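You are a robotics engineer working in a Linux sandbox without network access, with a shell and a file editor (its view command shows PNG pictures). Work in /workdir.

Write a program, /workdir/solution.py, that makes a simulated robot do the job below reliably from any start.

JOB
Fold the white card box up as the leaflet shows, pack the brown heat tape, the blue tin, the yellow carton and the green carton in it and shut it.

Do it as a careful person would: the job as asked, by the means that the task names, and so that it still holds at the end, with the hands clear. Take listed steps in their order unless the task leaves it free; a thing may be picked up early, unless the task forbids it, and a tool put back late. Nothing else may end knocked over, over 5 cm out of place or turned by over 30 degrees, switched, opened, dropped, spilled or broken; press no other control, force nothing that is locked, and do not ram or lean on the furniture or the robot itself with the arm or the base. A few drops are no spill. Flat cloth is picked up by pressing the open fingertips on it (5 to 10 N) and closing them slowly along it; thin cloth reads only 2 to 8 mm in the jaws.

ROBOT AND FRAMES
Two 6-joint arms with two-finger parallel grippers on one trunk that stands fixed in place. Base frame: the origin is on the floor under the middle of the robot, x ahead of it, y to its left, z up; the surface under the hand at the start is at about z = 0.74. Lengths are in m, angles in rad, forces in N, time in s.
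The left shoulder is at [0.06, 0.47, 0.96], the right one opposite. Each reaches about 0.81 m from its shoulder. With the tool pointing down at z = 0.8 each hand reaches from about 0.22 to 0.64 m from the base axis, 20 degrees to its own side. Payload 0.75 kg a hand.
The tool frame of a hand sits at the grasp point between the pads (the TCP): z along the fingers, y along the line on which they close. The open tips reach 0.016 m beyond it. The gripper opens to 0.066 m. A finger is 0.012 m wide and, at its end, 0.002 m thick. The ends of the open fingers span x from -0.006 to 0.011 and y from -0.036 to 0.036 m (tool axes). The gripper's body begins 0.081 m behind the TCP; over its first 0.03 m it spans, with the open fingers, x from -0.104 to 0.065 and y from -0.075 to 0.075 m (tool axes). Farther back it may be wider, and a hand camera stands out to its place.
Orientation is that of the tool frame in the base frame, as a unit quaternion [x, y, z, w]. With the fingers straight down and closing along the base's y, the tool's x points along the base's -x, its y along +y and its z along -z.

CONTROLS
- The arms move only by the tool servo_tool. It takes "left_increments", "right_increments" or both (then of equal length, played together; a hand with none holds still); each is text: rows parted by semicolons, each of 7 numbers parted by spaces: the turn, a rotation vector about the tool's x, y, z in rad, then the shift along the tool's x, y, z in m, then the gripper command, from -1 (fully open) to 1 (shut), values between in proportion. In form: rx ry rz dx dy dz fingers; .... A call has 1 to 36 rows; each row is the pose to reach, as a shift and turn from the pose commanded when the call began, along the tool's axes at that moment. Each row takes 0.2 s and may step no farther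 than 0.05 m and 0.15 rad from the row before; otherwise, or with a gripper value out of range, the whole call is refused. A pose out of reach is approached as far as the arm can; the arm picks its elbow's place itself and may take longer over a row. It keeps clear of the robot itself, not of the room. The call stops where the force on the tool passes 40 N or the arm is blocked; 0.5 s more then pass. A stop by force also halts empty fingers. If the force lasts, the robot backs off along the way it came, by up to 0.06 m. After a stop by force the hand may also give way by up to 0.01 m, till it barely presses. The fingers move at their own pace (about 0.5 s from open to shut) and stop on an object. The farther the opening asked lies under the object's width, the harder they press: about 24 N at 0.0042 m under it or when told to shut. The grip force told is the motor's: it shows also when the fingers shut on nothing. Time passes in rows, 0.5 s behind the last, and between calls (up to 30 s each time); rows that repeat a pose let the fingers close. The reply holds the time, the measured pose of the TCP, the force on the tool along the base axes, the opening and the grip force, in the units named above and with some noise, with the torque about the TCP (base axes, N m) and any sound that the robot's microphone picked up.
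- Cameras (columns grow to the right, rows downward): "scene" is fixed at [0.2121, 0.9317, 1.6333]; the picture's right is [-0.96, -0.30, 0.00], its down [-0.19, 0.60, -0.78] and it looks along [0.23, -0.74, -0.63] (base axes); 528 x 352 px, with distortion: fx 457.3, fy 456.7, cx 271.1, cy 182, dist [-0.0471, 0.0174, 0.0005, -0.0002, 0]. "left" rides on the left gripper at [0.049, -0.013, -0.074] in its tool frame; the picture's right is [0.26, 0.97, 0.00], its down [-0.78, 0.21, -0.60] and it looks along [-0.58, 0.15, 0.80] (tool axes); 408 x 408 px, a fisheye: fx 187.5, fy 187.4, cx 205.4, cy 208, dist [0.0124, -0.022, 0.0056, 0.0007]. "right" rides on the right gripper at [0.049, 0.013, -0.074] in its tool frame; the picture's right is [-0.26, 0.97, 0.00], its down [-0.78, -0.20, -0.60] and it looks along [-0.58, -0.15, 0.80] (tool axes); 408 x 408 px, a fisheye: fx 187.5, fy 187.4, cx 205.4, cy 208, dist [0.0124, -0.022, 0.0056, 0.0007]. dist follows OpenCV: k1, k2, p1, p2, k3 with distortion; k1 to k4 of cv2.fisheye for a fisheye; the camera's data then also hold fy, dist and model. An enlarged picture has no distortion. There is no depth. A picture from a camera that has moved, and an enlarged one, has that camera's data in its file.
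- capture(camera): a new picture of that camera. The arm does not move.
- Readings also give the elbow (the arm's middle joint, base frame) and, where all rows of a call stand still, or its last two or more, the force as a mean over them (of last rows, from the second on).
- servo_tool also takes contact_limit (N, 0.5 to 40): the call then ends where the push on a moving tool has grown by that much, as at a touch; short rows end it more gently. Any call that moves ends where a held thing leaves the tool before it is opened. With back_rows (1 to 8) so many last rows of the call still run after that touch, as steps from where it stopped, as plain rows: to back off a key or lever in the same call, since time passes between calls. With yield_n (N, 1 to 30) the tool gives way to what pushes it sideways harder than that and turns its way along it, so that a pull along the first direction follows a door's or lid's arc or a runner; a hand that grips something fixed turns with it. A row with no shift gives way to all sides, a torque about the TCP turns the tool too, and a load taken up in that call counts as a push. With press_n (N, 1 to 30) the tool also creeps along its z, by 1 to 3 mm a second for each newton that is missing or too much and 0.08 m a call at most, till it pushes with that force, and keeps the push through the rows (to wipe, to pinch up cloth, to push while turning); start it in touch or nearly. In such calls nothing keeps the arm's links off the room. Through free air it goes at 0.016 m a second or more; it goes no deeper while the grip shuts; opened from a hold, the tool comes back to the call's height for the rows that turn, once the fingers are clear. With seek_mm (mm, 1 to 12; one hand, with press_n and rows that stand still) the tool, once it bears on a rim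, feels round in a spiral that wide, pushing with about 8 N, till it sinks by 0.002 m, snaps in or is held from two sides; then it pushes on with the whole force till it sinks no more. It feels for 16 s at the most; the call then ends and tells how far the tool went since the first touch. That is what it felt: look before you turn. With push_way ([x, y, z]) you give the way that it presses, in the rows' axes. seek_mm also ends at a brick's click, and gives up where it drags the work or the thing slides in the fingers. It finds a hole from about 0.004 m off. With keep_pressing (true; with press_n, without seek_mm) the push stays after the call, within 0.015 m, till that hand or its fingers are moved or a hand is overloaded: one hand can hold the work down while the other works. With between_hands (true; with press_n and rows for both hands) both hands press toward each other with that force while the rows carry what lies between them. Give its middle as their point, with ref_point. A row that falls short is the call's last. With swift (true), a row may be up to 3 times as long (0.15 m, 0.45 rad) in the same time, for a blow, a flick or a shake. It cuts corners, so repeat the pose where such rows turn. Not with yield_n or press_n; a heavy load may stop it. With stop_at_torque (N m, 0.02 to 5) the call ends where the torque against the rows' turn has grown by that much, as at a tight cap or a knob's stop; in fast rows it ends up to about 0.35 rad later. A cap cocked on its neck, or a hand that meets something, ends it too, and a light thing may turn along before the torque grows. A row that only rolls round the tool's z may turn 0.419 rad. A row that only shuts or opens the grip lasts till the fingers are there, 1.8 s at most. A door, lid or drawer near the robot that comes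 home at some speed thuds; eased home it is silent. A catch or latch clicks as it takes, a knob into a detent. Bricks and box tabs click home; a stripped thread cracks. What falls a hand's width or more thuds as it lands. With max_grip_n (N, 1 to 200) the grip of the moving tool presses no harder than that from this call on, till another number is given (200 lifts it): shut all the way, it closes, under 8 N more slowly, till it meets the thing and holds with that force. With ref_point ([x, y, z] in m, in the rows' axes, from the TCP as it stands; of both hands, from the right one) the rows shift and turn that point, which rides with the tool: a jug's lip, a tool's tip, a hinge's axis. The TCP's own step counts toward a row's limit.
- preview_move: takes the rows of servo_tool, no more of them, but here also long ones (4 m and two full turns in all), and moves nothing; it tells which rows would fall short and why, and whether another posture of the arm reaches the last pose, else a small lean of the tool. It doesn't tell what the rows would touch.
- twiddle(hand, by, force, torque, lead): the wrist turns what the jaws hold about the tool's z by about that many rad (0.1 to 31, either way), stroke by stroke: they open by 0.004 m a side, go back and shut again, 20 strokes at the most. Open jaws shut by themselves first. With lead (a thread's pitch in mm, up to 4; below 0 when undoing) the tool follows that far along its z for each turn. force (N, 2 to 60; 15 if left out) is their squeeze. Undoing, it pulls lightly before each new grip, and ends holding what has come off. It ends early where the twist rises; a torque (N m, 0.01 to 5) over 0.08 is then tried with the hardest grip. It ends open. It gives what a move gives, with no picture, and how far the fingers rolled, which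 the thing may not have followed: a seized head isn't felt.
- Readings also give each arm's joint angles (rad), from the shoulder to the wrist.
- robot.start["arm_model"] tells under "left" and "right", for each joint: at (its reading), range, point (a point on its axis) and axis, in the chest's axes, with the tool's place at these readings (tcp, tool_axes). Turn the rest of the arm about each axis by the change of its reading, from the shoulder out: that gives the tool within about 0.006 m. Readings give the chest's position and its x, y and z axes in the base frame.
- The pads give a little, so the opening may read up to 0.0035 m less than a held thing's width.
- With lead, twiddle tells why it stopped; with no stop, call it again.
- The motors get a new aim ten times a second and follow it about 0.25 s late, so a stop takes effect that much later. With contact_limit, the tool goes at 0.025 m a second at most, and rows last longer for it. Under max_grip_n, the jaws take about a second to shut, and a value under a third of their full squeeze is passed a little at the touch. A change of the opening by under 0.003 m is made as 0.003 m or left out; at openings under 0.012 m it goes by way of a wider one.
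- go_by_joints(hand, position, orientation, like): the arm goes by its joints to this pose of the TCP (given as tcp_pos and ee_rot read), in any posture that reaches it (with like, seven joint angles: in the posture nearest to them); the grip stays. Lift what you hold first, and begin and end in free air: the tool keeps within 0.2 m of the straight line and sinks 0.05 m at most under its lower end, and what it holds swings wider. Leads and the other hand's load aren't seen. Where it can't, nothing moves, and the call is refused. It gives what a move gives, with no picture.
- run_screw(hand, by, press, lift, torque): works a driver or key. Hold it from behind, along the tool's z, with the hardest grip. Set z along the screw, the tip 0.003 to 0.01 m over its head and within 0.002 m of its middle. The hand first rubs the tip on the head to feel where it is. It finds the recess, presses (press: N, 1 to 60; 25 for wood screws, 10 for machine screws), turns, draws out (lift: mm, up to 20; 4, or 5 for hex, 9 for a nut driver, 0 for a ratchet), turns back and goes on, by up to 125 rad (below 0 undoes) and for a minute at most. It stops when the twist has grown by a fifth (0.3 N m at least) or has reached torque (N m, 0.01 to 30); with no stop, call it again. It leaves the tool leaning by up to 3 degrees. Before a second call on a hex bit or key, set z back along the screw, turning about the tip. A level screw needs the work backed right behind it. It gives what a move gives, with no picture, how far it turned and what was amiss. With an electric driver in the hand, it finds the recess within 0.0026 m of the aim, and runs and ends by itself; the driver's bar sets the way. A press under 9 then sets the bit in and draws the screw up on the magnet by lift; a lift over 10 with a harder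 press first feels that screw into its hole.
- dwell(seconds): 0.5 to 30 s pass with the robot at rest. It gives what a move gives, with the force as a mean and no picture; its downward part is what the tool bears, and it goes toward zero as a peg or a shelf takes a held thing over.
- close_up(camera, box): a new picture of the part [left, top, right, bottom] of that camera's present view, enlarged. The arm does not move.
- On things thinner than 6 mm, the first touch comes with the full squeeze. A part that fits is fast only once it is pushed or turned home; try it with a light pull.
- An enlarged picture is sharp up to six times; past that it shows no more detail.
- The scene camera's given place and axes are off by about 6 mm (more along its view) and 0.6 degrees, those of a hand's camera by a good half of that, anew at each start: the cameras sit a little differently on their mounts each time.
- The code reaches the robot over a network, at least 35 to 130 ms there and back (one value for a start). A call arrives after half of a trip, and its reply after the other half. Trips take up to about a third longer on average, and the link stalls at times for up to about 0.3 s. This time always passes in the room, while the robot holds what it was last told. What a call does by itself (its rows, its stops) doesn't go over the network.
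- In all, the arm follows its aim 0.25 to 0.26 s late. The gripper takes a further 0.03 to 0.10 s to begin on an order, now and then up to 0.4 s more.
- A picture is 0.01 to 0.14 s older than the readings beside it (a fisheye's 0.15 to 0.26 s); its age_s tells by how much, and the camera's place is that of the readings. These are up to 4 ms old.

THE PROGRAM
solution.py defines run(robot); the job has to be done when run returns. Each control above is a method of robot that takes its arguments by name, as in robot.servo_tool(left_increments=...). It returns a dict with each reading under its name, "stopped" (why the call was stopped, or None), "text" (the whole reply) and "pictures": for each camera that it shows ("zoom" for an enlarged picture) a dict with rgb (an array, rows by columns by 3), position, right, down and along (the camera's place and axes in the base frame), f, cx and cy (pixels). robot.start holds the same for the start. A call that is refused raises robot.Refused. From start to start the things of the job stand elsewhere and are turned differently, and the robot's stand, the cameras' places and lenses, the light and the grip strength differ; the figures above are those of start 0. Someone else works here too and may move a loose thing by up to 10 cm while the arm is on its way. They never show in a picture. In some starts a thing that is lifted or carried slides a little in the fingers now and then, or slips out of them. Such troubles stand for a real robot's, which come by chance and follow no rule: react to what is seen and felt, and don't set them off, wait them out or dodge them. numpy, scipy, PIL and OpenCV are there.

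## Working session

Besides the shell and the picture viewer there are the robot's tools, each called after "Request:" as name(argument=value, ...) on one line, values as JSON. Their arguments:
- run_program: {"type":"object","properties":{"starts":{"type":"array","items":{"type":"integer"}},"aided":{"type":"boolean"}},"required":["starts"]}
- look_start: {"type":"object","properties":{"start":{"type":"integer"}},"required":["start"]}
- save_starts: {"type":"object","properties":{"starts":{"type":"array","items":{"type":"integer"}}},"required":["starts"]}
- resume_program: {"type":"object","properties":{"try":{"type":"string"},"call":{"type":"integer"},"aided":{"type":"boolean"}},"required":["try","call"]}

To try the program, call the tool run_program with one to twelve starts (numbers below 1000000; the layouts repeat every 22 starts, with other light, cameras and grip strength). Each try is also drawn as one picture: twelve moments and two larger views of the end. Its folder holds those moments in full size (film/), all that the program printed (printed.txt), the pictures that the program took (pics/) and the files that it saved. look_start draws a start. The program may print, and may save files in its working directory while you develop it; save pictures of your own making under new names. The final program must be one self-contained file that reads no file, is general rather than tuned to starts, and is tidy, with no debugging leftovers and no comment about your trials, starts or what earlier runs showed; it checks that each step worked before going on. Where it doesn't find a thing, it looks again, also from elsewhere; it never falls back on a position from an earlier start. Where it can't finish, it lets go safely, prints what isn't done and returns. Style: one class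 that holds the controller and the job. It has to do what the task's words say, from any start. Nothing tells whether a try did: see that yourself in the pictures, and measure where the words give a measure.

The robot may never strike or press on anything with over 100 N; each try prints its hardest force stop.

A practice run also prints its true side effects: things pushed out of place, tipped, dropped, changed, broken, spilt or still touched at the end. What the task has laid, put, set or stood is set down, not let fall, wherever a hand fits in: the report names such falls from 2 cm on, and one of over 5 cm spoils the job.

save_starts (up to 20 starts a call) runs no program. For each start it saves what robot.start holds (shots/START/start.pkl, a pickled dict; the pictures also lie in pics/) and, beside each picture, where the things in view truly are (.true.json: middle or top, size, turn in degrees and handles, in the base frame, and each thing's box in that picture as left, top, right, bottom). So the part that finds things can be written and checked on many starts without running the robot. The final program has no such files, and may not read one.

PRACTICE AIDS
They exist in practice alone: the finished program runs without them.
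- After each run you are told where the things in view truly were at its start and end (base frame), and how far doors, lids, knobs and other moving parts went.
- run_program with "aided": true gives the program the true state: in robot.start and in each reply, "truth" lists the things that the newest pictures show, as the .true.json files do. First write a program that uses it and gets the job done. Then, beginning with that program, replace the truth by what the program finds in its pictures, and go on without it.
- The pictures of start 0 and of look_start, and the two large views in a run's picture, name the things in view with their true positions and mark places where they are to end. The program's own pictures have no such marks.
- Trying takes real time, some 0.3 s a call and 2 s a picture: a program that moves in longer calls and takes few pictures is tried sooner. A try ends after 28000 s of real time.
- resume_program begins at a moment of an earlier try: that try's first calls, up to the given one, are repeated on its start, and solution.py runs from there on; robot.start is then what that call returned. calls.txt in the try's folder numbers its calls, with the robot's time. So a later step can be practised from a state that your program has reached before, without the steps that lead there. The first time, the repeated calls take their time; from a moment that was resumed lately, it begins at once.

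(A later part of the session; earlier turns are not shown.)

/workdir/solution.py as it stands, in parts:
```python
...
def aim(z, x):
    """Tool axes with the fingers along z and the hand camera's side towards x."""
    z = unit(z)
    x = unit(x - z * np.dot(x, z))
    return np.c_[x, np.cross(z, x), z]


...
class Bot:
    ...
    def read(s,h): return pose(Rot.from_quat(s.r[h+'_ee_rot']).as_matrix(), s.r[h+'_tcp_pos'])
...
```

View /workdir/tmp/m.png

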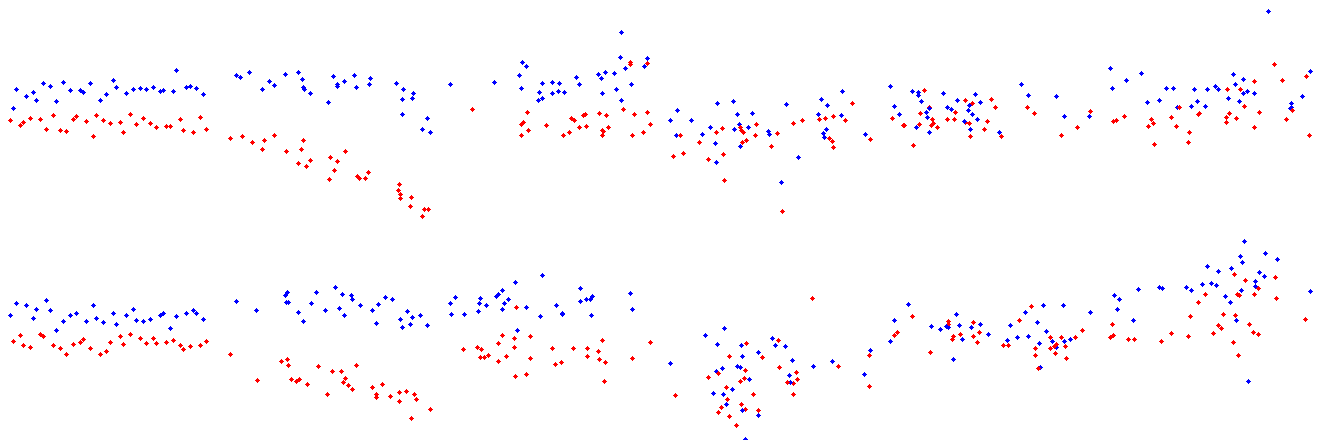

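```bash
cd /workdir; mkdir -p src; cat > src/a_base.py <<'E'
import time
from types import SimpleNamespace

import cv2
import numpy as np
from scipy.spatial.transform import Rotation

MM, DEG = 1e-3, np.pi / 180
X, Y, Z = np.eye(3)
HANDS = ('left', 'right')
TABLE_Z = 0.74


# ---------------------------------------------------------------- poses

def unit(v):
    v = np.asarray(v, float)
    return v / np.linalg.norm(v)


def turn(vector):
    return cv2.Rodrigues(np.asarray(vector, float))[0]


def rotvec(T):
    return Rotation.from_matrix(T[:3, :3]).as_rotvec()


def pose(R=None, p=(0, 0, 0)):
    T = np.eye(4)
    if R is not None:
        T[:3, :3] = R
    T[:3, 3] = p
    return T


def shift(v):
    return pose(None, v)


def inv(T):
    return pose(T[:3, :3].T, -T[:3, :3].T @ T[:3, 3])


def apply(T, points):
    return np.asarray(points, float) @ T[:3, :3].T + T[:3, 3]


def about(point, axis, angle):
    R = turn(np.asarray(axis, float) * angle)
    return pose(R, point - R @ point)


def gap(A, B):
    """Shift and turn that lead from pose A to pose B."""
    return np.r_[B[:3, 3] - A[:3, 3], rotvec(B @ inv(A))]


def blend(A, B, t):
    g = t * gap(A, B)
    return pose(turn(g[3:]) @ A[:3, :3], A[:3, 3] + g[:3])


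def axes(z, x):
    """Tool axes with the fingers along z and the camera's side of the hand towards x."""
    z = unit(z)
    x = unit(x - z * np.dot(x, z))
    return np.c_[x, np.cross(z, x), z]


def wrap(angle):
    return (angle + np.pi) % (2 * np.pi) - np.pi


# ---------------------------------------------------------------- arms

JOINTS = [0, 1, 3, 4, 5, 6]
STIFFNESS = np.array([48, 200, 205, 20, 37, 14.0])
JAW_MAX = 66 * MM
TIP = np.array([3.6, 0, 16]) * MM


def make_arm(model, chest):
    at, limits, point, axis = (np.array(model[key], float)[JOINTS] for key in ('at', 'range', 'point', 'axis'))
    tool = pose(Rotation.from_matrix(np.array(model['tool_axes']).T).as_matrix(), model['tcp'])
    return SimpleNamespace(at=at, limits=limits, point=apply(chest, point), tool=chest @ tool,
                           axis=np.array([unit(chest[:3, :3] @ a) for a in axis]))


def forward(arm, q):
    """Tool pose, Jacobian and the joints' places at these joint angles."""
    T, directions, points = np.eye(4), [], []
    for point, axis, angle in zip(arm.point, arm.axis, q - arm.at):
        directions.append(T[:3, :3] @ axis)
        points.append(T[:3, :3] @ point + T[:3, 3])
        T = T @ about(point, axis, angle)
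    T, directions, points = T @ arm.tool, np.array(directions), np.array(points)
    return T, np.vstack([np.cross(directions, T[:3, 3] - points).T, directions.T]), points


def servo_lag(arm, q, sense):
    """How far each joint's aim has to lead it, against sag and against friction in the given sense."""
    T, _, points = forward(arm, q)
    out = np.array([np.cos(q[0]) * X + np.sin(q[0]) * np.cross(arm.axis[0], X)])[0]
    levers = (np.array([points[2], points[3], points[4], T[:3, 3]]) - points[1]) @ out
    load = levers @ (6.4, 4.4, 5.9, 3.2)
    sag = np.array([0, 0.73 - 0.16 * load, 0.08, 0, 0, 0])
    return (sag + sense * np.array([0.26, 0.26 + 0.06 * load, 0.38, 0.12, 0.12, 0.25])) * DEG


def finger_corners(side, opening):
    """Corners of one finger in the tool's axes."""
    rings = ((16, -1.3, 8.5, 0, 2), (-36, -19.3, 19.4, 4.9, 24), (-50, -30, 30, 6, 27), (-81, -22, 22, 6, 27))
    return np.array([(x * MM, side * (opening / 2 + y * MM), z * MM)
                     for z, *edge in rings for x in edge[:2] for y in edge[2:]])


def finger_rims(opening):
    """Points on the fingertips' outline as the hand's camera sees it, with the direction of each."""
    points, directions = [], []
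    for s in (1, -1):
        near, far = (np.array([x * MM, s * opening / 2, 16 * MM]) for x in (8.5, -1.3))
        for start, way, first, last, sense in ((near + s * 2 * MM * Y, (0.21, s * 0.42, -1), 2, 26, s),
                                               (far, (-0.346, s * 0.095, -1), 2, 40, -s), (near, -X, 1.5, 8.3, -s)):
            points += [start + np.array(way) * t * MM for t in np.linspace(first, last, 14)]
            directions += [sense * unit(way)] * 14
    return np.array(points), np.array(directions)


# ---------------------------------------------------------------- cameras

def make_view(picture):
    rgb = np.asarray(picture['rgb'])
    frame = Rotation.from_matrix(np.c_[picture['right'], picture['down'], picture['along']]).as_matrix()
    return SimpleNamespace(rgb=rgb, size=np.array(rgb.shape[1::-1]), told=pose(frame, picture['position']),
                           f=np.array([picture['f'], picture.get('fy', picture['f'])]),
                           centre=np.array([picture['cx'], picture['cy']]),
                           dist=np.asarray(picture.get('dist', np.zeros(5)), float),
                           fisheye=picture.get('model') == 'fisheye')


def project(view, camera, points):
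    P = apply(inv(camera), points)
    k, xy = view.dist, P[..., :2]
    if view.fisheye:
        r = np.maximum(np.linalg.norm(xy, axis=-1, keepdims=True), 1e-9)
        a = np.arctan2(r, P[..., 2:])
        b = np.minimum(a, 1.4) ** 2
        xy = xy / r * a * (1 + b * (k[0] + b * (k[1] + b * (k[2] + b * k[3]))))
    else:
        xy = xy / np.maximum(P[..., 2:], 1e-3)
        r2 = np.minimum((xy ** 2).sum(-1, keepdims=True), 1.5)
        xy = xy * (1 + r2 * (k[0] + r2 * (k[1] + r2 * k[4]))) + 2 * xy * (xy @ k[[3, 2]])[..., None] + r2 * k[[3, 2]]
    return xy * view.f + view.centre


def project_with_slope(view, camera, points):
    pixels = project(view, camera, points)
    return pixels, np.stack([(project(view, camera, points + 1e-5 * e) - pixels) / 1e-5 for e in (X, Y, Z)], 2)


def shows(view, pixels, margin=3):
    inside = ((pixels > margin) & (pixels < view.size - 1 - margin)).all(-1)
    if view.fisheye:
        inside &= np.linalg.norm(pixels - view.centre, axis=-1) < 0.5 * view.size[0] + 10 - margin
    return inside


def sample(image, pixels):
    pixels = np.atleast_3d(pixels[None])[0] if pixels.ndim == 3 else pixels[None]
    values = cv2.remap(image, pixels[..., 0].astype(np.float32), pixels[..., 1].astype(np.float32), cv2.INTER_LINEAR,
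                       borderMode=cv2.BORDER_REPLICATE)
    return values


def find_falls(image, pixels, normals, reach, least, either=False):
    """Along each normal: the offset in pixels of the likeliest fall in the image, and its depth (0 for none)."""
    most = np.ceil(np.max(reach)) + 2
    offsets = np.arange(-most, most + 0.1, 0.5)
    along = normals[:, ::-1] * (1, -1)
    profile = sum(sample(image, (pixels + k * along)[:, None] + normals[:, None] * offsets[:, None]) for k in (-1, 0, 1)) / 3
    fall, offsets = profile[:, :-4] - profile[:, 4:], offsets[3:-3]
    fall = np.where(np.reshape(either, (-1, 1)), np.abs(fall), fall)
    left, mid, right = fall[:, :-2], fall[:, 1:-1], fall[:, 2:]
    reach = np.reshape(reach, (-1, 1))
    peak = (mid >= left) & (mid > right) & (mid > least) & (np.abs(offsets) <= reach)
    rows, best = np.arange(len(pixels)), (peak * np.minimum(mid, 4 * least) * np.exp(-(offsets / reach) ** 2)).argmax(1)
    a, b, c = left[rows, best], mid[rows, best], right[rows, best]
    return offsets[best] + 0.25 * np.clip((c - a) / np.maximum(2 * b - a - c, 1e-6), -1, 1), b * peak[rows, best]


# ---------------------------------------------------------------- the box

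CARD = 2.8 * MM
SIDE_U, END_V, EAR_V, WALL = 81.6 * MM, 71.6 * MM, 68.4 * MM, 38 * MM


def blank_panels():
    """name: (parent, point on its crease, way out from the crease, outline), in mm on the flat blank.

    u runs across the blank, v from the lid to the front wall; a name that ends in + lies at positive u."""
    def both(half):
        return half + [(-u, v) for u, v in reversed(half)]

    panels = {
        'base': (None, (0, 0), (0, 1), both([(81.6, -71.6), (81.6, 71.6)])),
        'front': ('base', (0, 71.6), (0, 1), both([(82.3, 71.6), (82.3, 109.7)])),
        'top': ('front', (0, 109.7), (0, 1), both([(78.2, 109.7), (78.2, 116.4)])),
        'inner': ('top', (0, 116.4), (0, 1), both([(78.2, 116.4), (75.2, 151.5)])),
        'back': ('base', (0, -71.6), (0, -1), both([(81.3, -109.7), (81.3, -71.6)])),
        'lid': ('back', (0, -109.7), (0, -1), both([(77.3, -242.6), (77.3, -109.7)])),
        'flap': ('lid', (0, -242.6), (0, -1), both([(60.3, -271.9), (71.8, -242.6)])),
    }
    half = {
        'side': ('base', (81.6, 0), (1, 0), [(81.6, -68.4), (118.6, -68.4), (118.6, 68.4), (81.6, 68.4)]),
        'front ear': ('side', (100, 68.4), (0, 1),
                      [(84.1, 68.4), (116.8, 68.4), (116.8, 96.6), (106.8, 116.4), (84.1, 116.4)]),
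        'back ear': ('side', (100, -68.4), (0, -1),
                     [(84.1, -113.2), (106.8, -113.2), (116.8, -93.2), (116.8, -68.4), (84.1, -68.4)]),
        'wing': ('lid', (77.3, -176), (1, 0), [(77.3, -235), (106.6, -223.9), (106.6, -148), (101, -136.9),
                                               (94.7, -127.7), (88.4, -120.6), (83, -116.9), (77.3, -115.8)]),
    }
    for name, (parent, point, way, outline) in half.items():
        for s, mark in ((1, '+'), (-1, '-')):
            panels[name + mark] = (parent + mark if parent == 'side' else parent, (s * point[0], point[1]),
                                   (s * way[0], way[1]), [(s * u, v) for u, v in outline[::s]])
    return panels


def make_panels():
    """The box as rigid panels on creases; its frame sits in the middle of the base's thickness."""
    drawn = blank_panels()
    names = list(drawn)
    P = SimpleNamespace(names=names, index={name: i for i, name in enumerate(names)})
    P.parent = [P.index.get(p[0]) for p in drawn.values()]
    P.pivot = np.array([[*p[1], 0] for p in drawn.values()]) * MM
    P.way = np.array([[*p[2], 0] for p in drawn.values()], float)
    P.axis = np.cross(P.way, Z)
    P.outline = [np.array(p[3]) * MM for p in drawn.values()]
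    P.outward = [np.array([unit((b - a)[::-1] * (1, -1)) for a, b in zip(o, np.roll(o, -1, 0))]) for o in P.outline]
    P.moved_by = np.zeros((len(names),) * 2)
    for i in range(1, len(names)):
        P.moved_by[i] = P.moved_by[P.parent[i]]
        P.moved_by[i, i] = 1
    return P


PANELS = make_panels()


def covers(i, points, grow=0.0):
    outward = PANELS.outward[i]
    return (points[:, :2] @ outward.T - (PANELS.outline[i] * outward).sum(1) < grow).all(1)


def make_rims():
    """Points along the panels' rims on the flat blank; those on a crease name the panel that turns about it."""
    lines = [(i, a, b) for i, o in enumerate(PANELS.outline) for a, b in zip(o, np.roll(o, -1, 0))]
    for u in (26.4, -62.6):
        slot = np.array([(u, 62.6), (u, 67.2), (u + 36.2, 67.2), (u + 36.2, 62.6)]) * MM
        lines += [(0, a, b) for a, b in zip(slot, np.roll(slot, -1, 0))]
        lines.append((PANELS.index['inner'], np.array([u + 33, 154.5]) * MM, np.array([u + 3, 154.5]) * MM))
    rims = []
    for i, a, b in lines:
        along, n = unit(b - a), max(1, int(np.linalg.norm(b - a) / (4 * MM)))
        for p in a + (b - a) * ((np.arange(n) + 0.5) / n)[:, None]:
            beyond = (p + 0.5 * MM * along[::-1] * (1, -1))[None]
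            across = [j for j in range(len(PANELS.names)) if j != i and covers(j, beyond)[0]]
            crease = 0 if not across else i if PANELS.parent[i] == across[0] else across[0]
            if not (0.15 < p[1] < 0.153 and 0.025 < abs(p[0]) < 0.064):
                rims.append([i, crease, *p, 0, *along, 0])
    rims = np.array(rims)
    return SimpleNamespace(panel=rims[:, 0].astype(int), crease=rims[:, 1].astype(int), at=rims[:, 2:5], along=rims[:, 5:])


RIMS = make_rims()


def panel_frames(box, folds):
    """For each panel, the map from the flat blank to where it is now."""
    frames = [box]
    for i in range(1, len(PANELS.names)):
        frames.append(frames[PANELS.parent[i]] @ about(PANELS.pivot[i], PANELS.axis[i], folds[i]))
    return np.array(frames)


def hidden_by_box(frames, eye, points, own=None, grow=0.5 * MM):
    hidden = np.zeros(len(points), bool)
    for i, frame in enumerate(frames):
        back = inv(frame)
        e, p = apply(back, eye), apply(back, points)
        for w in (-0.45 * CARD, 0.45 * CARD):
            t = (w - e[2]) / (p[:, 2] - e[2] + 1e-12)
            hidden |= (t > 0) & (t < 0.998) & covers(i, e + t[:, None] * (p - e), grow) & (own != i)
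    return hidden


def seen_rims(frames, eye, only=None):
    """The visible cut rims of the faces that look at the eye: places, directions along and outward, panels."""
    pick = RIMS.crease == 0
    if only is not None:
        pick = pick & only[RIMS.panel]
    panel = RIMS.panel[pick]
    R = frames[panel, :3, :3]
    points = np.einsum('nij,nj->ni', R, RIMS.at[pick]) + frames[panel, :3, 3]
    height = ((eye - points) * R[:, :, 2]).sum(1)
    points = points + np.sign(height)[:, None] * R[:, :, 2] * CARD / 2
    along = np.einsum('nij,nj->ni', R, RIMS.along[pick])
    seen = ~hidden_by_box(frames, eye, points, panel) & (np.abs(height) > 0.04 * np.linalg.norm(eye - points, axis=1))
    return points[seen], along[seen], np.cross(along, R[:, :, 2])[seen], panel[seen]
E
cat > src/b_ctrl.py <<'E'


# ---------------------------------------------------------------- what is estimated from pictures

def make_state():
    """Slots of the estimated state, and the spread of each before anything is seen."""
    spreads = {'box': [0.5, 0.5, 0.2 * MM, 0.1 * DEG, 0.1 * DEG, 3], 'folds': [0.3 * DEG] * len(PANELS.names),
               'scene': [7 * MM] * 3 + [0.6 * DEG] * 3, 'jitter': [0.3 * MM] * 3 + [0.08 * DEG] * 3}
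    for hand in HANDS:
        spreads[hand] = [0.8 * DEG] * 3 + [1.8 * DEG] * 3 + [4 * MM] * 3 + [0.2 * DEG] * 3 + [2 * MM] * 2
        spreads[hand + ' mount'] = [3.5 * MM] * 3 + [0.35 * DEG] * 3
    ends = np.cumsum([len(s) for s in spreads.values()])
    slots = {name: np.arange(end - len(s), end) for (name, s), end in zip(spreads.items(), ends)}
    return slots, np.concatenate(list(spreads.values()))


SLOT, SPREAD = make_state()


def nudged(T, by):
    return pose(turn(by[3:]) @ T[:3, :3], T[:3, 3] + by[:3])


class Trouble(Exception):
    pass


class BoxPacker:

    def __init__(self, robot):
        self.robot = robot
        start = robot.start
        chest = pose(Rotation.from_matrix(np.array(start['chest axes']).T).as_matrix(), start['chest position'])
        self.arm = {h: make_arm(start['arm_model'][h], chest) for h in HANDS}
        self.x, self.cov = np.zeros(len(SPREAD)), np.diag(SPREAD ** 2)
        self.q, self.opening, self.aim, self.plan, self.sense, self.trim, self.asked, self.push = ({} for _ in range(8))
        self.take(start)
        self.mount = {}
        for h in HANDS:
            self.aim[h] = forward(self.arm[h], self.q[h])[0]
            self.mount[h] = inv(self.aim[h]) @ make_view(start['pictures'][h]).told
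            self.plan[h], self.asked[h] = self.q[h], self.opening[h]
            self.sense[h], self.trim[h], self.push[h] = np.zeros(6), np.zeros(6), np.zeros(3)

    # ------------------------------------------------------------ kinematics with the estimated errors

    def take(self, reply):
        """Keep a reply; the joint angles are refined with the steadier reading of the tool."""
        self.reply = reply
        for h in HANDS:
            told = pose(Rotation.from_quat(reply[h + '_ee_rot']).as_matrix(), reply[h + '_tcp_pos'])
            self.q[h] = self.joints_near(h, told, np.array(reply[h + '_joint angles'])[JOINTS])
            self.opening[h] = max(reply[h + '_grip_width'], 0)

    def joints_near(self, hand, told, q):
        T, J, _ = forward(self.arm[hand], q)
        weight = np.array([1 / (0.2 * MM)] * 3 + [1 / (0.06 * DEG)] * 3) ** 2
        return q + np.linalg.solve(J.T @ (J * weight[:, None]) + np.eye(6) / (0.06 * DEG) ** 2, J.T @ (weight * gap(T, told)))

    def true_tool(self, hand, q, x=None):
        errors = (self.x if x is None else x)[SLOT[hand]]
        T, J, points = forward(self.arm[hand], q + errors[:6])
        T[:3, 3] += errors[6:9] + errors[12] * unit(points[2] - points[1]) + errors[13] * unit(points[4] - points[2])
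        return about(np.array([0.35, 0, TABLE_Z]), errors[9:12], 1) @ T, J

    def tool(self, hand):
        return self.true_tool(hand, self.q[hand])[0]

    def solve(self, hand, target, q):
        """Joint angles near q that truly put the tool there, or None."""
        low, high = self.arm[hand].limits.T + np.array([[0.05], [-0.05]])
        low[2] = 0.3
        for _ in range(30):
            T, J = self.true_tool(hand, q)
            miss = gap(T, target)
            if np.abs(miss).max() < 3e-5:
                return q
            step = J.T @ np.linalg.solve(J @ J.T + 1e-5 * np.eye(6), miss)
            q = np.clip(q + step / max(1, np.abs(step).max() / 0.3), low, high)
        return q if np.abs(miss).max() < 1e-3 else None

    # ------------------------------------------------------------ moving

    def route(self, hand, stops, speed, q=None):
        """Rows (joint angles, opening, push) through stops of (pose, opening, push); None if one is out of reach."""
        q = self.plan[hand] if q is None else q
        last, rows = (self.true_tool(hand, q)[0], self.asked[hand], self.push[hand]), []
        for stop in stops:
            g = gap(last[0], stop[0])
            n = int(np.ceil(max(np.linalg.norm(g[:3]) / (0.2 * speed), np.linalg.norm(g[3:]) / min(0.12, 1.2 * speed), 1e-3)))
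            for t in np.arange(1, n + 1) / n:
                q = self.solve(hand, blend(last[0], stop[0], t), q)
                if q is None:
                    return None
                rows.append((q, (1 - t) * last[1] + t * stop[1], (1 - t) * last[2] + t * stop[2]))
            last = stop
        return rows

    def move(self, speed=0.06, hold=0, **stops):
        """Lead each named hand through its stops: a pose, or (pose, opening), or (pose, opening, push in N)."""
        routes = {}
        for h, path in stops.items():
            full, opening = [], self.asked[h]
            for stop in path if isinstance(path, list) else [path]:
                stop = stop if isinstance(stop, tuple) else (stop,)
                opening = stop[1] if len(stop) > 1 and stop[1] is not None else opening
                full.append((stop[0], opening, np.asarray(stop[2], float) if len(stop) > 2 else np.zeros(3)))
            routes[h] = self.route(h, full, speed)
            if routes[h] is None:
                raise Trouble(f'the {h} hand cannot reach a place')
        self.play(routes, hold)

    def play(self, routes, hold=0, **options):
        count = max(len(rows) for rows in routes.values())
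        aims = {}
        for h, rows in routes.items():
            aims[h], rested = [], self.plan[h].copy()
            for q, opening, push in rows + rows[-1:] * (count - len(rows)):
                moving = np.abs(q - rested) > 0.06 * DEG
                self.sense[h] = np.where(moving, np.sign(q - rested), self.sense[h])
                rested = np.where(moving, q, rested)
                lead = servo_lag(self.arm[h], q, self.sense[h]) + forward(self.arm[h], q)[1][:3].T @ push / STIFFNESS
                aims[h].append((forward(self.arm[h], q + lead + self.trim[h])[0], opening))
            self.plan[h], self.asked[h], self.push[h] = rows[-1]
        steps, last = [], {h: self.aim[h] for h in aims}
        for k in range(count):
            sizes = [np.linalg.norm(gap(last[h], aims[h][k][0]).reshape(2, 3), axis=1) / (0.048, 0.145) for h in aims]
            n = max(1, int(np.ceil(np.max(sizes))))
            steps += [{h: (blend(last[h], aims[h][k][0], (i + 1) / n), aims[h][k][1]) for h in aims} for i in range(n)]
            last = {h: aims[h][k][0] for h in aims}
        steps += steps[-1:] * hold
        for first in range(0, len(steps), 36):
            text = {}
            for h in aims:
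                rows = [(inv(self.aim[h]) @ step[h][0], 1 - 2 * np.clip(step[h][1] / JAW_MAX, 0, 1)) for step in steps[first:first + 36]]
                text[h + '_increments'] = '; '.join(' '.join('%.6f' % v for v in (*rotvec(D), *D[:3, 3], grip)) for D, grip in rows)
                self.aim[h] = steps[first:first + 36][-1][h][0]
            self.take(self.robot.servo_tool(**text, **options))
            self.after_call(aims)
            if self.reply['stopped'] or 'short' in self.reply['text']:
                for h in aims:
                    self.aim[h], self.plan[h] = forward(self.arm[h], self.q[h])[0], self.q[h]
                    self.sense[h], self.trim[h], self.push[h] = np.zeros(6), np.zeros(6), np.zeros(3)
                raise Trouble(f'a move was cut short: {self.reply["stopped"] or self.reply["text"][:300]}')

    def after_call(self, aims):
        pass

    def miss(self, hand):
        """Shift from where the fingertips are planned to be to where they are."""
        return apply(self.tool(hand), TIP) - apply(self.true_tool(hand, self.plan[hand])[0], TIP)

    def settle(self, *hands, within=0.8 * MM, tries=2):
        """In free air: learn what the joints still lack of the plan, and make it up."""
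        for _ in range(tries):
            off = [h for h in hands if np.linalg.norm(self.miss(h)) > within]
            if not off:
                return
            for h in off:
                lack = self.plan[h] - self.q[h]
                sense = np.where(np.abs(lack) > 0.06 * DEG, np.sign(lack), self.sense[h])
                self.trim[h] += np.clip(lack, -DEG, DEG)
                self.sense[h] = sense
            self.play({h: [(self.plan[h], self.asked[h], self.push[h])] for h in off}, hold=1)

    def jaws(self, hold=1, **openings):
        self.play({h: [(self.plan[h], opening, self.push[h])] for h, opening in openings.items()}, hold)

    # ------------------------------------------------------------ seeing

    def box(self, x=None):
        b = (self.x if x is None else x)[SLOT['box']]
        return pose(turn(Z * b[5]) @ turn((b[3], b[4], 0)), (b[0], b[1], TABLE_Z + CARD / 2 + b[2]))

    def frames(self):
        return panel_frames(self.box(), self.x[SLOT['folds']])

    def fold(self, name):
        return self.x[SLOT['folds'][PANELS.index[name]]]

    def loosen(self, slots, spread):
        self.cov[slots, slots] += np.square(spread)

    def forget(self, slots, value, spread):
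        slots = np.atleast_1d(slots)
        self.cov[slots, :] = self.cov[:, slots] = 0
        self.x[slots], self.cov[slots, slots] = value, np.square(spread)

    def expect(self, name, angle, spread):
        self.forget(SLOT['folds'][PANELS.index[name]], angle * DEG, spread * DEG)

    def box_may_have_slid(self, by=3 * MM):
        self.loosen(SLOT['box'][[0, 1, 5]], np.array([by, by, by / 0.12]))

    def camera(self, view, x=None):
        x = self.x if x is None else x
        if view.name == 'scene':
            return nudged(view.told, x[SLOT['scene']])
        mount = nudged(self.mount[view.name], x[SLOT[view.name + ' mount']])
        return nudged(self.true_tool(view.name, view.q, x)[0], x[SLOT['jitter']]) @ mount

    def slopes(self, function, slots):
        """How a pose that depends on the state shifts and turns with these slots."""
        T, slopes = function(self.x), np.zeros((6, len(self.x)))
        for i in slots:
            x = self.x.copy()
            x[i] += 1e-5
            slopes[:, i] = gap(T, function(x)) / 1e-5
        return slopes

    def picture(self, name, box=None):
        if box is None:
            reply = self.robot.capture(camera=name)
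        else:
            reply = self.robot.close_up(camera=name, box=[int(v) for v in box])
        self.seen = reply
        return self.prepare(name, reply['pictures'][name if box is None else 'zoom'])

    def prepare(self, name, picture):
        view = make_view(picture)
        view.name = name
        if name in HANDS:
            view.q = self.joints_near(name, view.told @ inv(self.mount[name]), self.q[name])
        view.hands = {h: (self.q[h], self.opening[h]) for h in HANDS}
        view.card = cv2.GaussianBlur(np.log(view.rgb[..., 2].astype(np.float32) + 15), (0, 0), 0.7)
        return view

    def refine(self, measure, rounds):
        """Fold a picture into the state. measure(cov) gives offsets in pixels, their slopes and their weights."""
        prior, information, cov = self.x.copy(), np.linalg.inv(self.cov), self.cov
        for k in range(rounds):
            offsets, J, weights, reach = measure(cov, k)
            step = np.zeros(len(prior))
            for _ in range(4):
                scale = np.maximum(reach / 4, 0.5)
                w = weights / (1 + ((offsets - J @ step) / scale) ** 2) / (1.5 * scale) ** 2
                H = information + J.T @ (J * w[:, None])
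                step = np.linalg.solve(H, J.T @ (w * offsets) + information @ (prior - self.x))
            self.x = self.x + step
            cov = 0.3 * cov + 0.7 * np.linalg.inv(H)
        self.cov = np.linalg.inv(H)
        return offsets - J @ step, weights

    def fit_fingers(self, hand, view):
        """Find where the hand's camera sits from the outline of its own fingertips."""
        slots = SLOT[hand + ' mount']
        points, directions = finger_rims(self.opening[hand])
        dark = cv2.GaussianBlur(-view.rgb.mean(2).astype(np.float32), (0, 0), 0.8)

        def measure(cov, k):
            mount = nudged(self.mount[hand], self.x[slots])
            pixels, G = project_with_slope(view, mount, points)
            t = np.einsum('nij,nj->ni', G, directions)
            normals = t[:, ::-1] * (1, -1) / np.linalg.norm(t, axis=1)[:, None]
            reach = np.full(len(points), (36, 24, 16, 10, 6, 4, 3)[k])
            offsets, depth = find_falls(dark, pixels, normals, reach, 12)
            g = np.einsum('ni,nij->nj', normals, G)
            J = np.zeros((len(points), len(self.x)))
            J[:, slots] = np.c_[-g, np.cross(g, points - mount[:3, 3])]
            return offsets, J, (depth > 0) * 1.0, reach

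        rest, used = self.refine(measure, 7)
        return np.mean((np.abs(rest) < 1) & (used > 0))

    def hand_mask(self, view, camera):
        """Where the fingers and the other dark parts of the robot cover the picture."""
        mask = cv2.morphologyEx((view.rgb.max(2) < 60).astype(np.uint8), cv2.MORPH_OPEN, np.ones((9, 9)))
        for h, (q, opening) in view.hands.items():
            tool = self.true_tool(h, q)[0] if h != view.name else camera @ inv(nudged(self.mount[h], self.x[SLOT[h + ' mount']]))
            for side in (1, -1):
                rings = apply(tool, finger_corners(side, opening)).reshape(4, 4, 3)
                for a, b in zip(rings, rings[1:]):
                    for t in np.linspace(0, 0.75, 4):
                        corners = np.r_[a + t * (b - a), a + (t + 0.25) * (b - a)]
                        if apply(inv(camera), corners)[:, 2].min() > 0:
                            pixels = np.clip(project(view, camera, corners), -2000, 2000).astype(np.int32)
                            cv2.fillConvexPoly(mask, cv2.convexHull(pixels), 1)
        return cv2.dilate(mask, np.ones((7, 7))).astype(np.float32)

    def rim_pixels(self, view, camera, frames, only=None):
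        points, along, outward, panel = seen_rims(frames, camera[:3, 3], only)
        pixels, G = project_with_slope(view, camera, points)
        t = np.einsum('nij,nj->ni', G, along)
        length = np.linalg.norm(t, axis=1)
        normals = t[:, ::-1] * (1, -1) / length[:, None]
        normals *= np.sign((normals * np.einsum('nij,nj->ni', G, outward)).sum(1))[:, None]
        keep = shows(view, pixels)
        return points[keep], pixels[keep], normals[keep], np.einsum('ni,nij->nj', normals, G)[keep], panel[keep], length[keep]

    def fit_box(self, view, rounds=8):
        """Fit the box's rims to a picture; gives the share of the expected rims that was found, by panel."""
        self.forget(SLOT['jitter'], 0, SPREAD[SLOT['jitter']])
        own = SLOT['scene'] if view.name == 'scene' else np.r_[SLOT[view.name], SLOT[view.name + ' mount'], SLOT['jitter']]
        eye_slopes = self.slopes(lambda x: self.camera(view, x), own)
        box_slopes = self.slopes(self.box, SLOT['box'])
        mask = self.hand_mask(view, self.camera(view))

        def measure(cov, k):
            camera, frames = self.camera(view), self.frames()
            points, pixels, normals, g, panel, length = self.rim_pixels(view, camera, frames)
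            if len(points) < 5:
                raise Trouble('the box is out of view')
            J = np.c_[-g, np.cross(g, points - camera[:3, 3])] @ eye_slopes
            J -= np.c_[-g, np.cross(g, points - frames[0, :3, 3])] @ box_slopes
            hinges = np.einsum('nij,nj->ni', frames[:, :3, :3], PANELS.axis)
            pivots = np.einsum('nij,nj->ni', frames[:, :3, :3], PANELS.pivot) + frames[:, :3, 3]
            J[:, SLOT['folds']] = (np.cross(hinges, points[:, None] - pivots) * g[:, None]).sum(2) * PANELS.moved_by[panel]
            reach = np.clip(2.5 * np.sqrt(((J @ cov) * J).sum(1)), 2, 25)
            offsets, depth = find_falls(view.card, pixels, normals, reach, 0.08)
            view.free = sample(mask, pixels)[0] == 0
            found = pixels + normals * offsets[:, None]
            usable = (depth > 0) & view.free & shows(view, found) & (sample(mask, found)[0] == 0)
            view.panel, view.pixels = panel, pixels
            return offsets, J, usable * np.minimum(1, length * 4 * MM / 3), reach

        rest, used = self.refine(measure, rounds)
        view.hit = (np.abs(rest) < 1) & (used > 0)
        return view.hit.sum() / max(view.free.sum(), 1)
E
cat > src/dev.py <<'E'


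# ================================================================ development only
import pickle, os
np.set_printoptions(precision=1, suppress=True, linewidth=200, floatmode='fixed')
TRUE_NAMES = {'front wall': 'front', 'wall top': 'top', 'inner wall': 'inner', 'back wall': 'back', 'lid': 'lid', 'lid flap': 'flap',
              'left side': 'side+', 'right side': 'side-', 'left front ear': 'front ear+', 'right front ear': 'front ear-',
              'left back ear': 'back ear+', 'right back ear': 'back ear-', 'left lid wing': 'wing+', 'right lid wing': 'wing-'}


class Counter:
    def __init__(self, robot, n=0):
        self._r, self.n = robot, n
        self.start, self.Refused = robot.start, robot.Refused

    def __getattr__(self, k):
        def f(**kw):
            self.n += 1
            return getattr(self._r, k)(**kw)
        return f


class Dev(BoxPacker):
    verbose = False

    def truth(self, reply=None):
        out = {}
        for t in (reply or self.seen).get('truth') or []:
            n = t['name'].replace('white card box ', '')
            if n in TRUE_NAMES: out[TRUE_NAMES[n]] = t['now']
            if t['name'] == 'white card box': out['box'] = t
        return out

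    def use_truth(self, reply=None, spread=2):
        t = self.truth(reply)
        for n, a in t.items():
            if n != 'box': self.expect(n, a, spread if abs(a) > .5 else 0.3)
        return t

    def overlay(self, view, tag):
        k = 2 if view.fisheye else 1
        im = cv2.resize(view.rgb[:, :, ::-1], None, fx=k, fy=k, interpolation=cv2.INTER_CUBIC)
        if hasattr(view, 'hit'):
            for p, hit, free in zip(view.pixels, view.hit, view.free):
                if free: cv2.circle(im, tuple(int(round((c + .5) * k - .5)) for c in p), 1, (0, 200, 0) if hit else (0, 0, 255), -1)
        cv2.imwrite('o%03d_%s.jpg' % (self.robot.n, tag), im)

    def report(self, tag, share=None):
        t = self.truth(); b = self.x[SLOT['box']]
        s = '#%d %s box %.1f %.1f %.1f' % (self.robot.n, tag, b[0] * 1000, b[1] * 1000, b[5] / DEG)
        if 'box' in t: s += ' (T %s %.0f tilt %s)' % (np.array(t['box']['centre']) * 1000, wrap((t['box']['yaw'] - 180) * DEG) / DEG, t['box']['tilt'])
        if share is not None: s += ' fit %.2f' % share
        for n in PANELS.names[1:]:
            if abs(t.get(n, 0)) > 1.5 or abs(self.fold(n)) > 2 * DEG:
                s += ' | %s %.0f' % (n, self.fold(n) / DEG) + ('/T%.0f' % t[n] if n in t else '')
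        print(s)

    def zoom(self, point=(0, 0, 0.01), half=0.09):
        view = self.scene_view
        p = apply(self.box(), point); c = self.camera(view)
        u, v = project(view, c, p); k = view.f[0] * half / np.linalg.norm(p - c[:3, 3])
        return self.picture('scene', [max(0, u - 1.5 * k), max(0, v - k), min(527, u + 1.5 * k), min(351, v + k)])

    def peek(self, name, tag, fit=True, **kw):
        view = self.zoom(**kw) if name == 'scene' else self.picture(name)
        t = self.use_truth()
        share = None
        if fit:
            if 'box' in t and np.linalg.norm(self.x[:2] - t['box']['centre'][:2]) > 0.003:
                self.forget(SLOT['box'][[0, 1, 5]], [*t['box']['centre'][:2], wrap((t['box']['yaw'] - 180) * DEG)], [.002, .002, .02])
            share = self.fit_box(view)
        self.overlay(view, tag); self.report(tag, share)
        return view

    def after_call(self, aims):
        if self.verbose:
            B = self.box()
            print('  #%d' % self.robot.n, *['%s tip %s miss %s w %.1f/%.0fN F %s' % (h[0], apply(inv(B) @ self.tool(h), TIP) * 1000, B[:3, :3].T @ self.miss(h) * 1000, self.opening[h] * 1000, self.reply[h + '_grip_force'], B[:3, :3].T @ self.reply[h + '_force']) for h in aims])
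        for line in self.reply['text'].split('\n'):
            if any(w in line for w in ('sound', 'click', 'thud', 'heard', 'short')): print('  #%d' % self.robot.n, line[:200])

    def save(self, tag):
        d = {k: v for k, v in self.__dict__.items() if k not in ('robot', 'seen')}
        pickle.dump((self.robot.n, d), open('ck_%s.pkl' % tag, 'wb')); print('CHECKPOINT', tag, 'call', self.robot.n)

    @classmethod
    def load(cls, robot, path):
        n, d = pickle.loads(path) if isinstance(path, bytes) else pickle.load(open(path, 'rb'))
        self = cls.__new__(cls); self.__dict__.update(d); self.robot = Counter(robot, n); self.seen = {}
        return self

    def at(self, tip, z, x):
        """Tool pose with the middle of the fingertips at a point; all in the box's frame."""
        R = axes(z, np.asarray(x, float))
        return self.box() @ pose(R, np.asarray(tip, float) - R @ TIP)

    def calibrate_with_truth(self):
        self.seen = self.robot.start
        t = self.truth()['box']
        self.forget(SLOT['box'][[0, 1, 5]], [*t['centre'][:2], wrap((t['yaw'] - 180) * DEG)], [.01, .01, .03])
        self.scene_view = self.prepare('scene', self.robot.start['pictures']['scene'])
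        down = axes(-Z, -X)
        for h, s in (('left', 1), ('right', -1)):
            o = HANDS[h == 'left']
            c = self.box()[:3, 3]
            base = np.array([c[0] - 0.03, c[1] if s > 0 else min(c[1] - 0.1, 0), 0.83])
            self.move(speed=0.2, hold=2, **{o: pose(down, (0.3, -s * 0.3, 0.98)), h: pose(down, base)})
            print('fingers', h, self.fit_fingers(h, self.picture(h, [110, 110, 310, 310])), self.x[SLOT[h + ' mount']][:3] * 1000)
            for k, (yaw, tilt, d) in enumerate(((0, (0, 0), (0, 0, 0)), (-1.4 * s, (-.5 * s, -.5), (.06, 0, -.02)), (0.6 * s, (-.5 * s, .4), (-.05, 0, -.02)))):
                if k: self.move(speed=0.2, hold=2, **{h: pose(turn((*tilt, 0)) @ turn(Z * yaw) @ down, base + d)})
                self.peek(h, 'cal')
E
cat > mk.sh <<'E'
#!/bin/bash
# mk.sh exp.py [checkpoint.pkl]: builds a development solution.py
cd /workdir
cat src/[a-c]_*.py src/dev.py > solution.py
if [ -n "$2" ]; then python3 -c "
import sys,zlib,base64
print('import zlib,base64\nCK=zlib.decompress(base64.b64decode(%r))'%base64.b64encode(zlib.compress(open('$2','rb').read())))" >> solution.py; fi
cat $1 >> solution.py
python3 -m py_compile solution.py
E
chmod +x mk.sh; mkdir -p exp; cat > exp/e1.py <<'E'
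def run(robot):
    j = Dev(Counter(robot)); j.verbose = True
    j.calibrate_with_truth()
    j.move(speed=0.2, hold=1, right=pose(axes(-Z, -X), (0.3, -0.25, 0.95)), left=j.at((0.1, 0, 0.06), -Z, -X))
    j.save('cal')
E
./mk.sh exp/e1.py
```

```text
(no output)
```

Request:
run_program(starts=[7], aided=true)

```text
start 7: the program crashed; ended at 24 s after 14 calls; force stops 0; side effects: none; picture: runs/010_start7/film.png
truly, at the start (base frame, m): white card box middle [0.401, 0.051, 0.741], turned 175.0 degrees; brown heat tape middle [0.572, 0.182, 0.748], turned -19.0 degrees; white card box inside top [0.401, 0.05, 0.743], turned 175.0 degrees; blue tin middle [0.584, 0.081, 0.748], turned -91.0 degrees; yellow carton middle [0.565, -0.011, 0.748], turned -175.0 degrees; green carton middle [0.591, -0.101, 0.748], turned 74.0 degrees; white card box right lid wing middle [0.295, -0.119, 0.741], turned to 0.0 degrees (shut 90.0, open 0.0); white card box lid middle [0.386, -0.124, 0.741], turned to 0.0 degrees (shut 90.0, open 0.0); white card box lid flap middle [0.379, -0.205, 0.741], turned to 0.0 degrees (shut 90.0, open 0.0); white card box right back ear middle [0.293, -0.03, 0.741], turned to 0.0 degrees (shut 90.0, open 0.0); white card box back wall middle [0.393, -0.039, 0.741], turned to -0.0 degrees (shut 90.0, open 0.0); brass thumb nut middle [0.325, -0.313, 0.773], turned -90.0 degrees; white card box right front ear middle [0.309, 0.151, 0.741], turned to 0.0 degrees (shut 90.0, open 0.0); white card box left lid wing middle [0.476, -0.135, 0.741], turned to 0.0 degrees (shut 90.0, open 0.0); white card box wall top middle [0.411, 0.164, 0.741], turned to 0.0 degrees (shut 90.0, open 0.0); white card box front wall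 middle [0.409, 0.142, 0.741], turned to -0.0 degrees (shut 90.0, open 0.0)
truly, at the end (base frame, m): white card box middle [0.401, 0.051, 0.741], turned 175.0 degrees; brown heat tape middle [0.572, 0.182, 0.748], turned -19.0 degrees; white card box inside top [0.401, 0.05, 0.743], turned 175.0 degrees; blue tin middle [0.584, 0.081, 0.748], turned -91.0 degrees; yellow carton middle [0.565, -0.011, 0.748], turned -175.0 degrees; green carton middle [0.591, -0.101, 0.748], turned 74.0 degrees; white card box right back ear middle [0.293, -0.03, 0.741], turned to 0.0 degrees (shut 90.0, open 0.0); white card box back wall middle [0.393, -0.039, 0.741], turned to -0.0 degrees (shut 90.0, open 0.0); white card box right lid wing middle [0.295, -0.119, 0.741], turned to 0.0 degrees (shut 90.0, open 0.0); white card box lid middle [0.386, -0.124, 0.741], turned to 0.0 degrees (shut 90.0, open 0.0); white card box right side middle [0.301, 0.06, 0.741], turned to 0.0 degrees (shut 90.0, open 0.0); white card box lid flap middle [0.379, -0.205, 0.741], turned to 0.0 degrees (shut 90.0, open 0.0); white card box left back ear middle [0.493, -0.047, 0.741], turned to 0.0 degrees (shut 90.0, open 0.0); white card box left lid wing middle [0.476, -0.135, 0.741], turned to 0.0 degrees (shut 90.0, open 0.0); white card box right front ear middle [0.309, 0.151, 0.741], turned to 0.0 degrees (shut 90.0, open 0.0); white card box left side middle [0.501, 0.042, 0.741], turned to 0.0 degrees (shut 90.0, open 0.0)
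truly, parts that move: white card box right lid wing turns from 90 (shut) to 0 (open) degrees: 0 at the start, 0 to 0 on the way, 0 at the end; white card box lid turns from 90 (shut) to 0 (open) degrees: 0 at the start, 0 to 0 on the way, 0 at the end; white card box lid flap turns from 90 (shut) to 0 (open) degrees: 0 at the start, 0 to 0 on the way, 0 at the end; white card box right back ear turns from 90 (shut) to 0 (open) degrees: 0 at the start, 0 to 0 on the way, 0 at the end; white card box back wall turns from 90 (shut) to 0 (open) degrees: -0 at the start, -0 to -0 on the way, -0 at the end; white card box right front ear turns from 90 (shut) to 0 (open) degrees: 0 at the start, 0 to 0 on the way, 0 at the end; white card box left lid wing turns from 90 (shut) to 0 (open) degrees: 0 at the start, 0 to 0 on the way, 0 at the end; white card box wall top turns from 90 (shut) to 0 (open) degrees: 0 at the start, 0 to 0 on the way, 0 at the end
  #1 r tip [ -75.1 -359.3  222.2] miss [-1.5 -0.6 -0.4] w 66.0/0N F [4.7 6.7 1.9] l tip [-32.9  -2.1  72.9] miss [0.6 0.8 0.3] w 66.0/0N F [-7.0 10.3  1.9]
fingers left 0.9880952380952381 [-4.1  3.6  5.1]
#3 cal box 394.5 48.7 -5.8 (T [401.0  51.0 741.0] -5 tilt 0) fit 0.96
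  #4 l tip [43.0  3.2 53.5] miss [-0.7  0.9 -1.0] w 66.0/0N F [-2.5 -0.5  1.4]
#5 cal box 400.3 51.3 -5.0 (T [401.0  51.0 741.0] -5 tilt 0) fit 0.97
  #6 l tip [-86.7 -17.1  58.0] miss [ 0.0 -0.2  0.1] w 66.0/0N F [ 1.8 -1.2  1.4]
#7 cal box 400.4 50.9 -4.5 (T [401.0  51.0 741.0] -5 tilt 0) fit 0.99
  #8 l tip [-124.7  240.5  221.6] miss [-1.5  0.3 -1.0] w 66.0/0N F [ 5.0 -4.3  0.6] r tip [ -26.0 -101.9   74.7] miss [-0.4  0.5  2.1] w 66.0/0N F [ -6.0 -11.0   1.1]
fingers right 1.0 [-1.2 -0.3  3.2]
#10 cal box 400.4 50.1 -4.4 (T [401.0  51.0 741.0] -5 tilt 0) fit 0.98
  #11 r tip [ 45.5 -92.0  56.1] miss [ 1.1 -0.3  1.5] w 66.0/0N F [-1.4  1.9  2.2]
#12 cal box 399.8 49.9 -4.9 (T [401.0  51.0 741.0] -5 tilt 0) fit 0.91
  #13 r tip [-80.5 -97.5  58.2] miss [-0.5 -0.3  0.2] w 66.0/0N F [0.7 2.6 0.4]
#14 cal box 399.9 50.0 -4.9 (T [401.0  51.0 741.0] -5 tilt 0) fit 0.97
Traceback (most recent call last):
  File "solution.py", line 743, in run
    j.move(speed=0.2, hold=1, right=pose(axes(-Z, -X), (0.3, -0.25, 0.95)), left=j.at((0.1, 0, 0.06), -Z, -X))
    ~~~~~~^^^^^^^^^^^^^^^^^^^^^^^^^^^^^^^^^^^^^^^^^^^^^^^^^^^^^^^^^^^^^^^^^^^^^^^^^^^^^^^^^^^^^^^^^^^^^^^^^^^^
  File "solution.py", line 420, in move
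    raise Trouble(f'the {h} hand cannot reach a place')
<run_path>.Trouble: the left hand cannot reach a place
```

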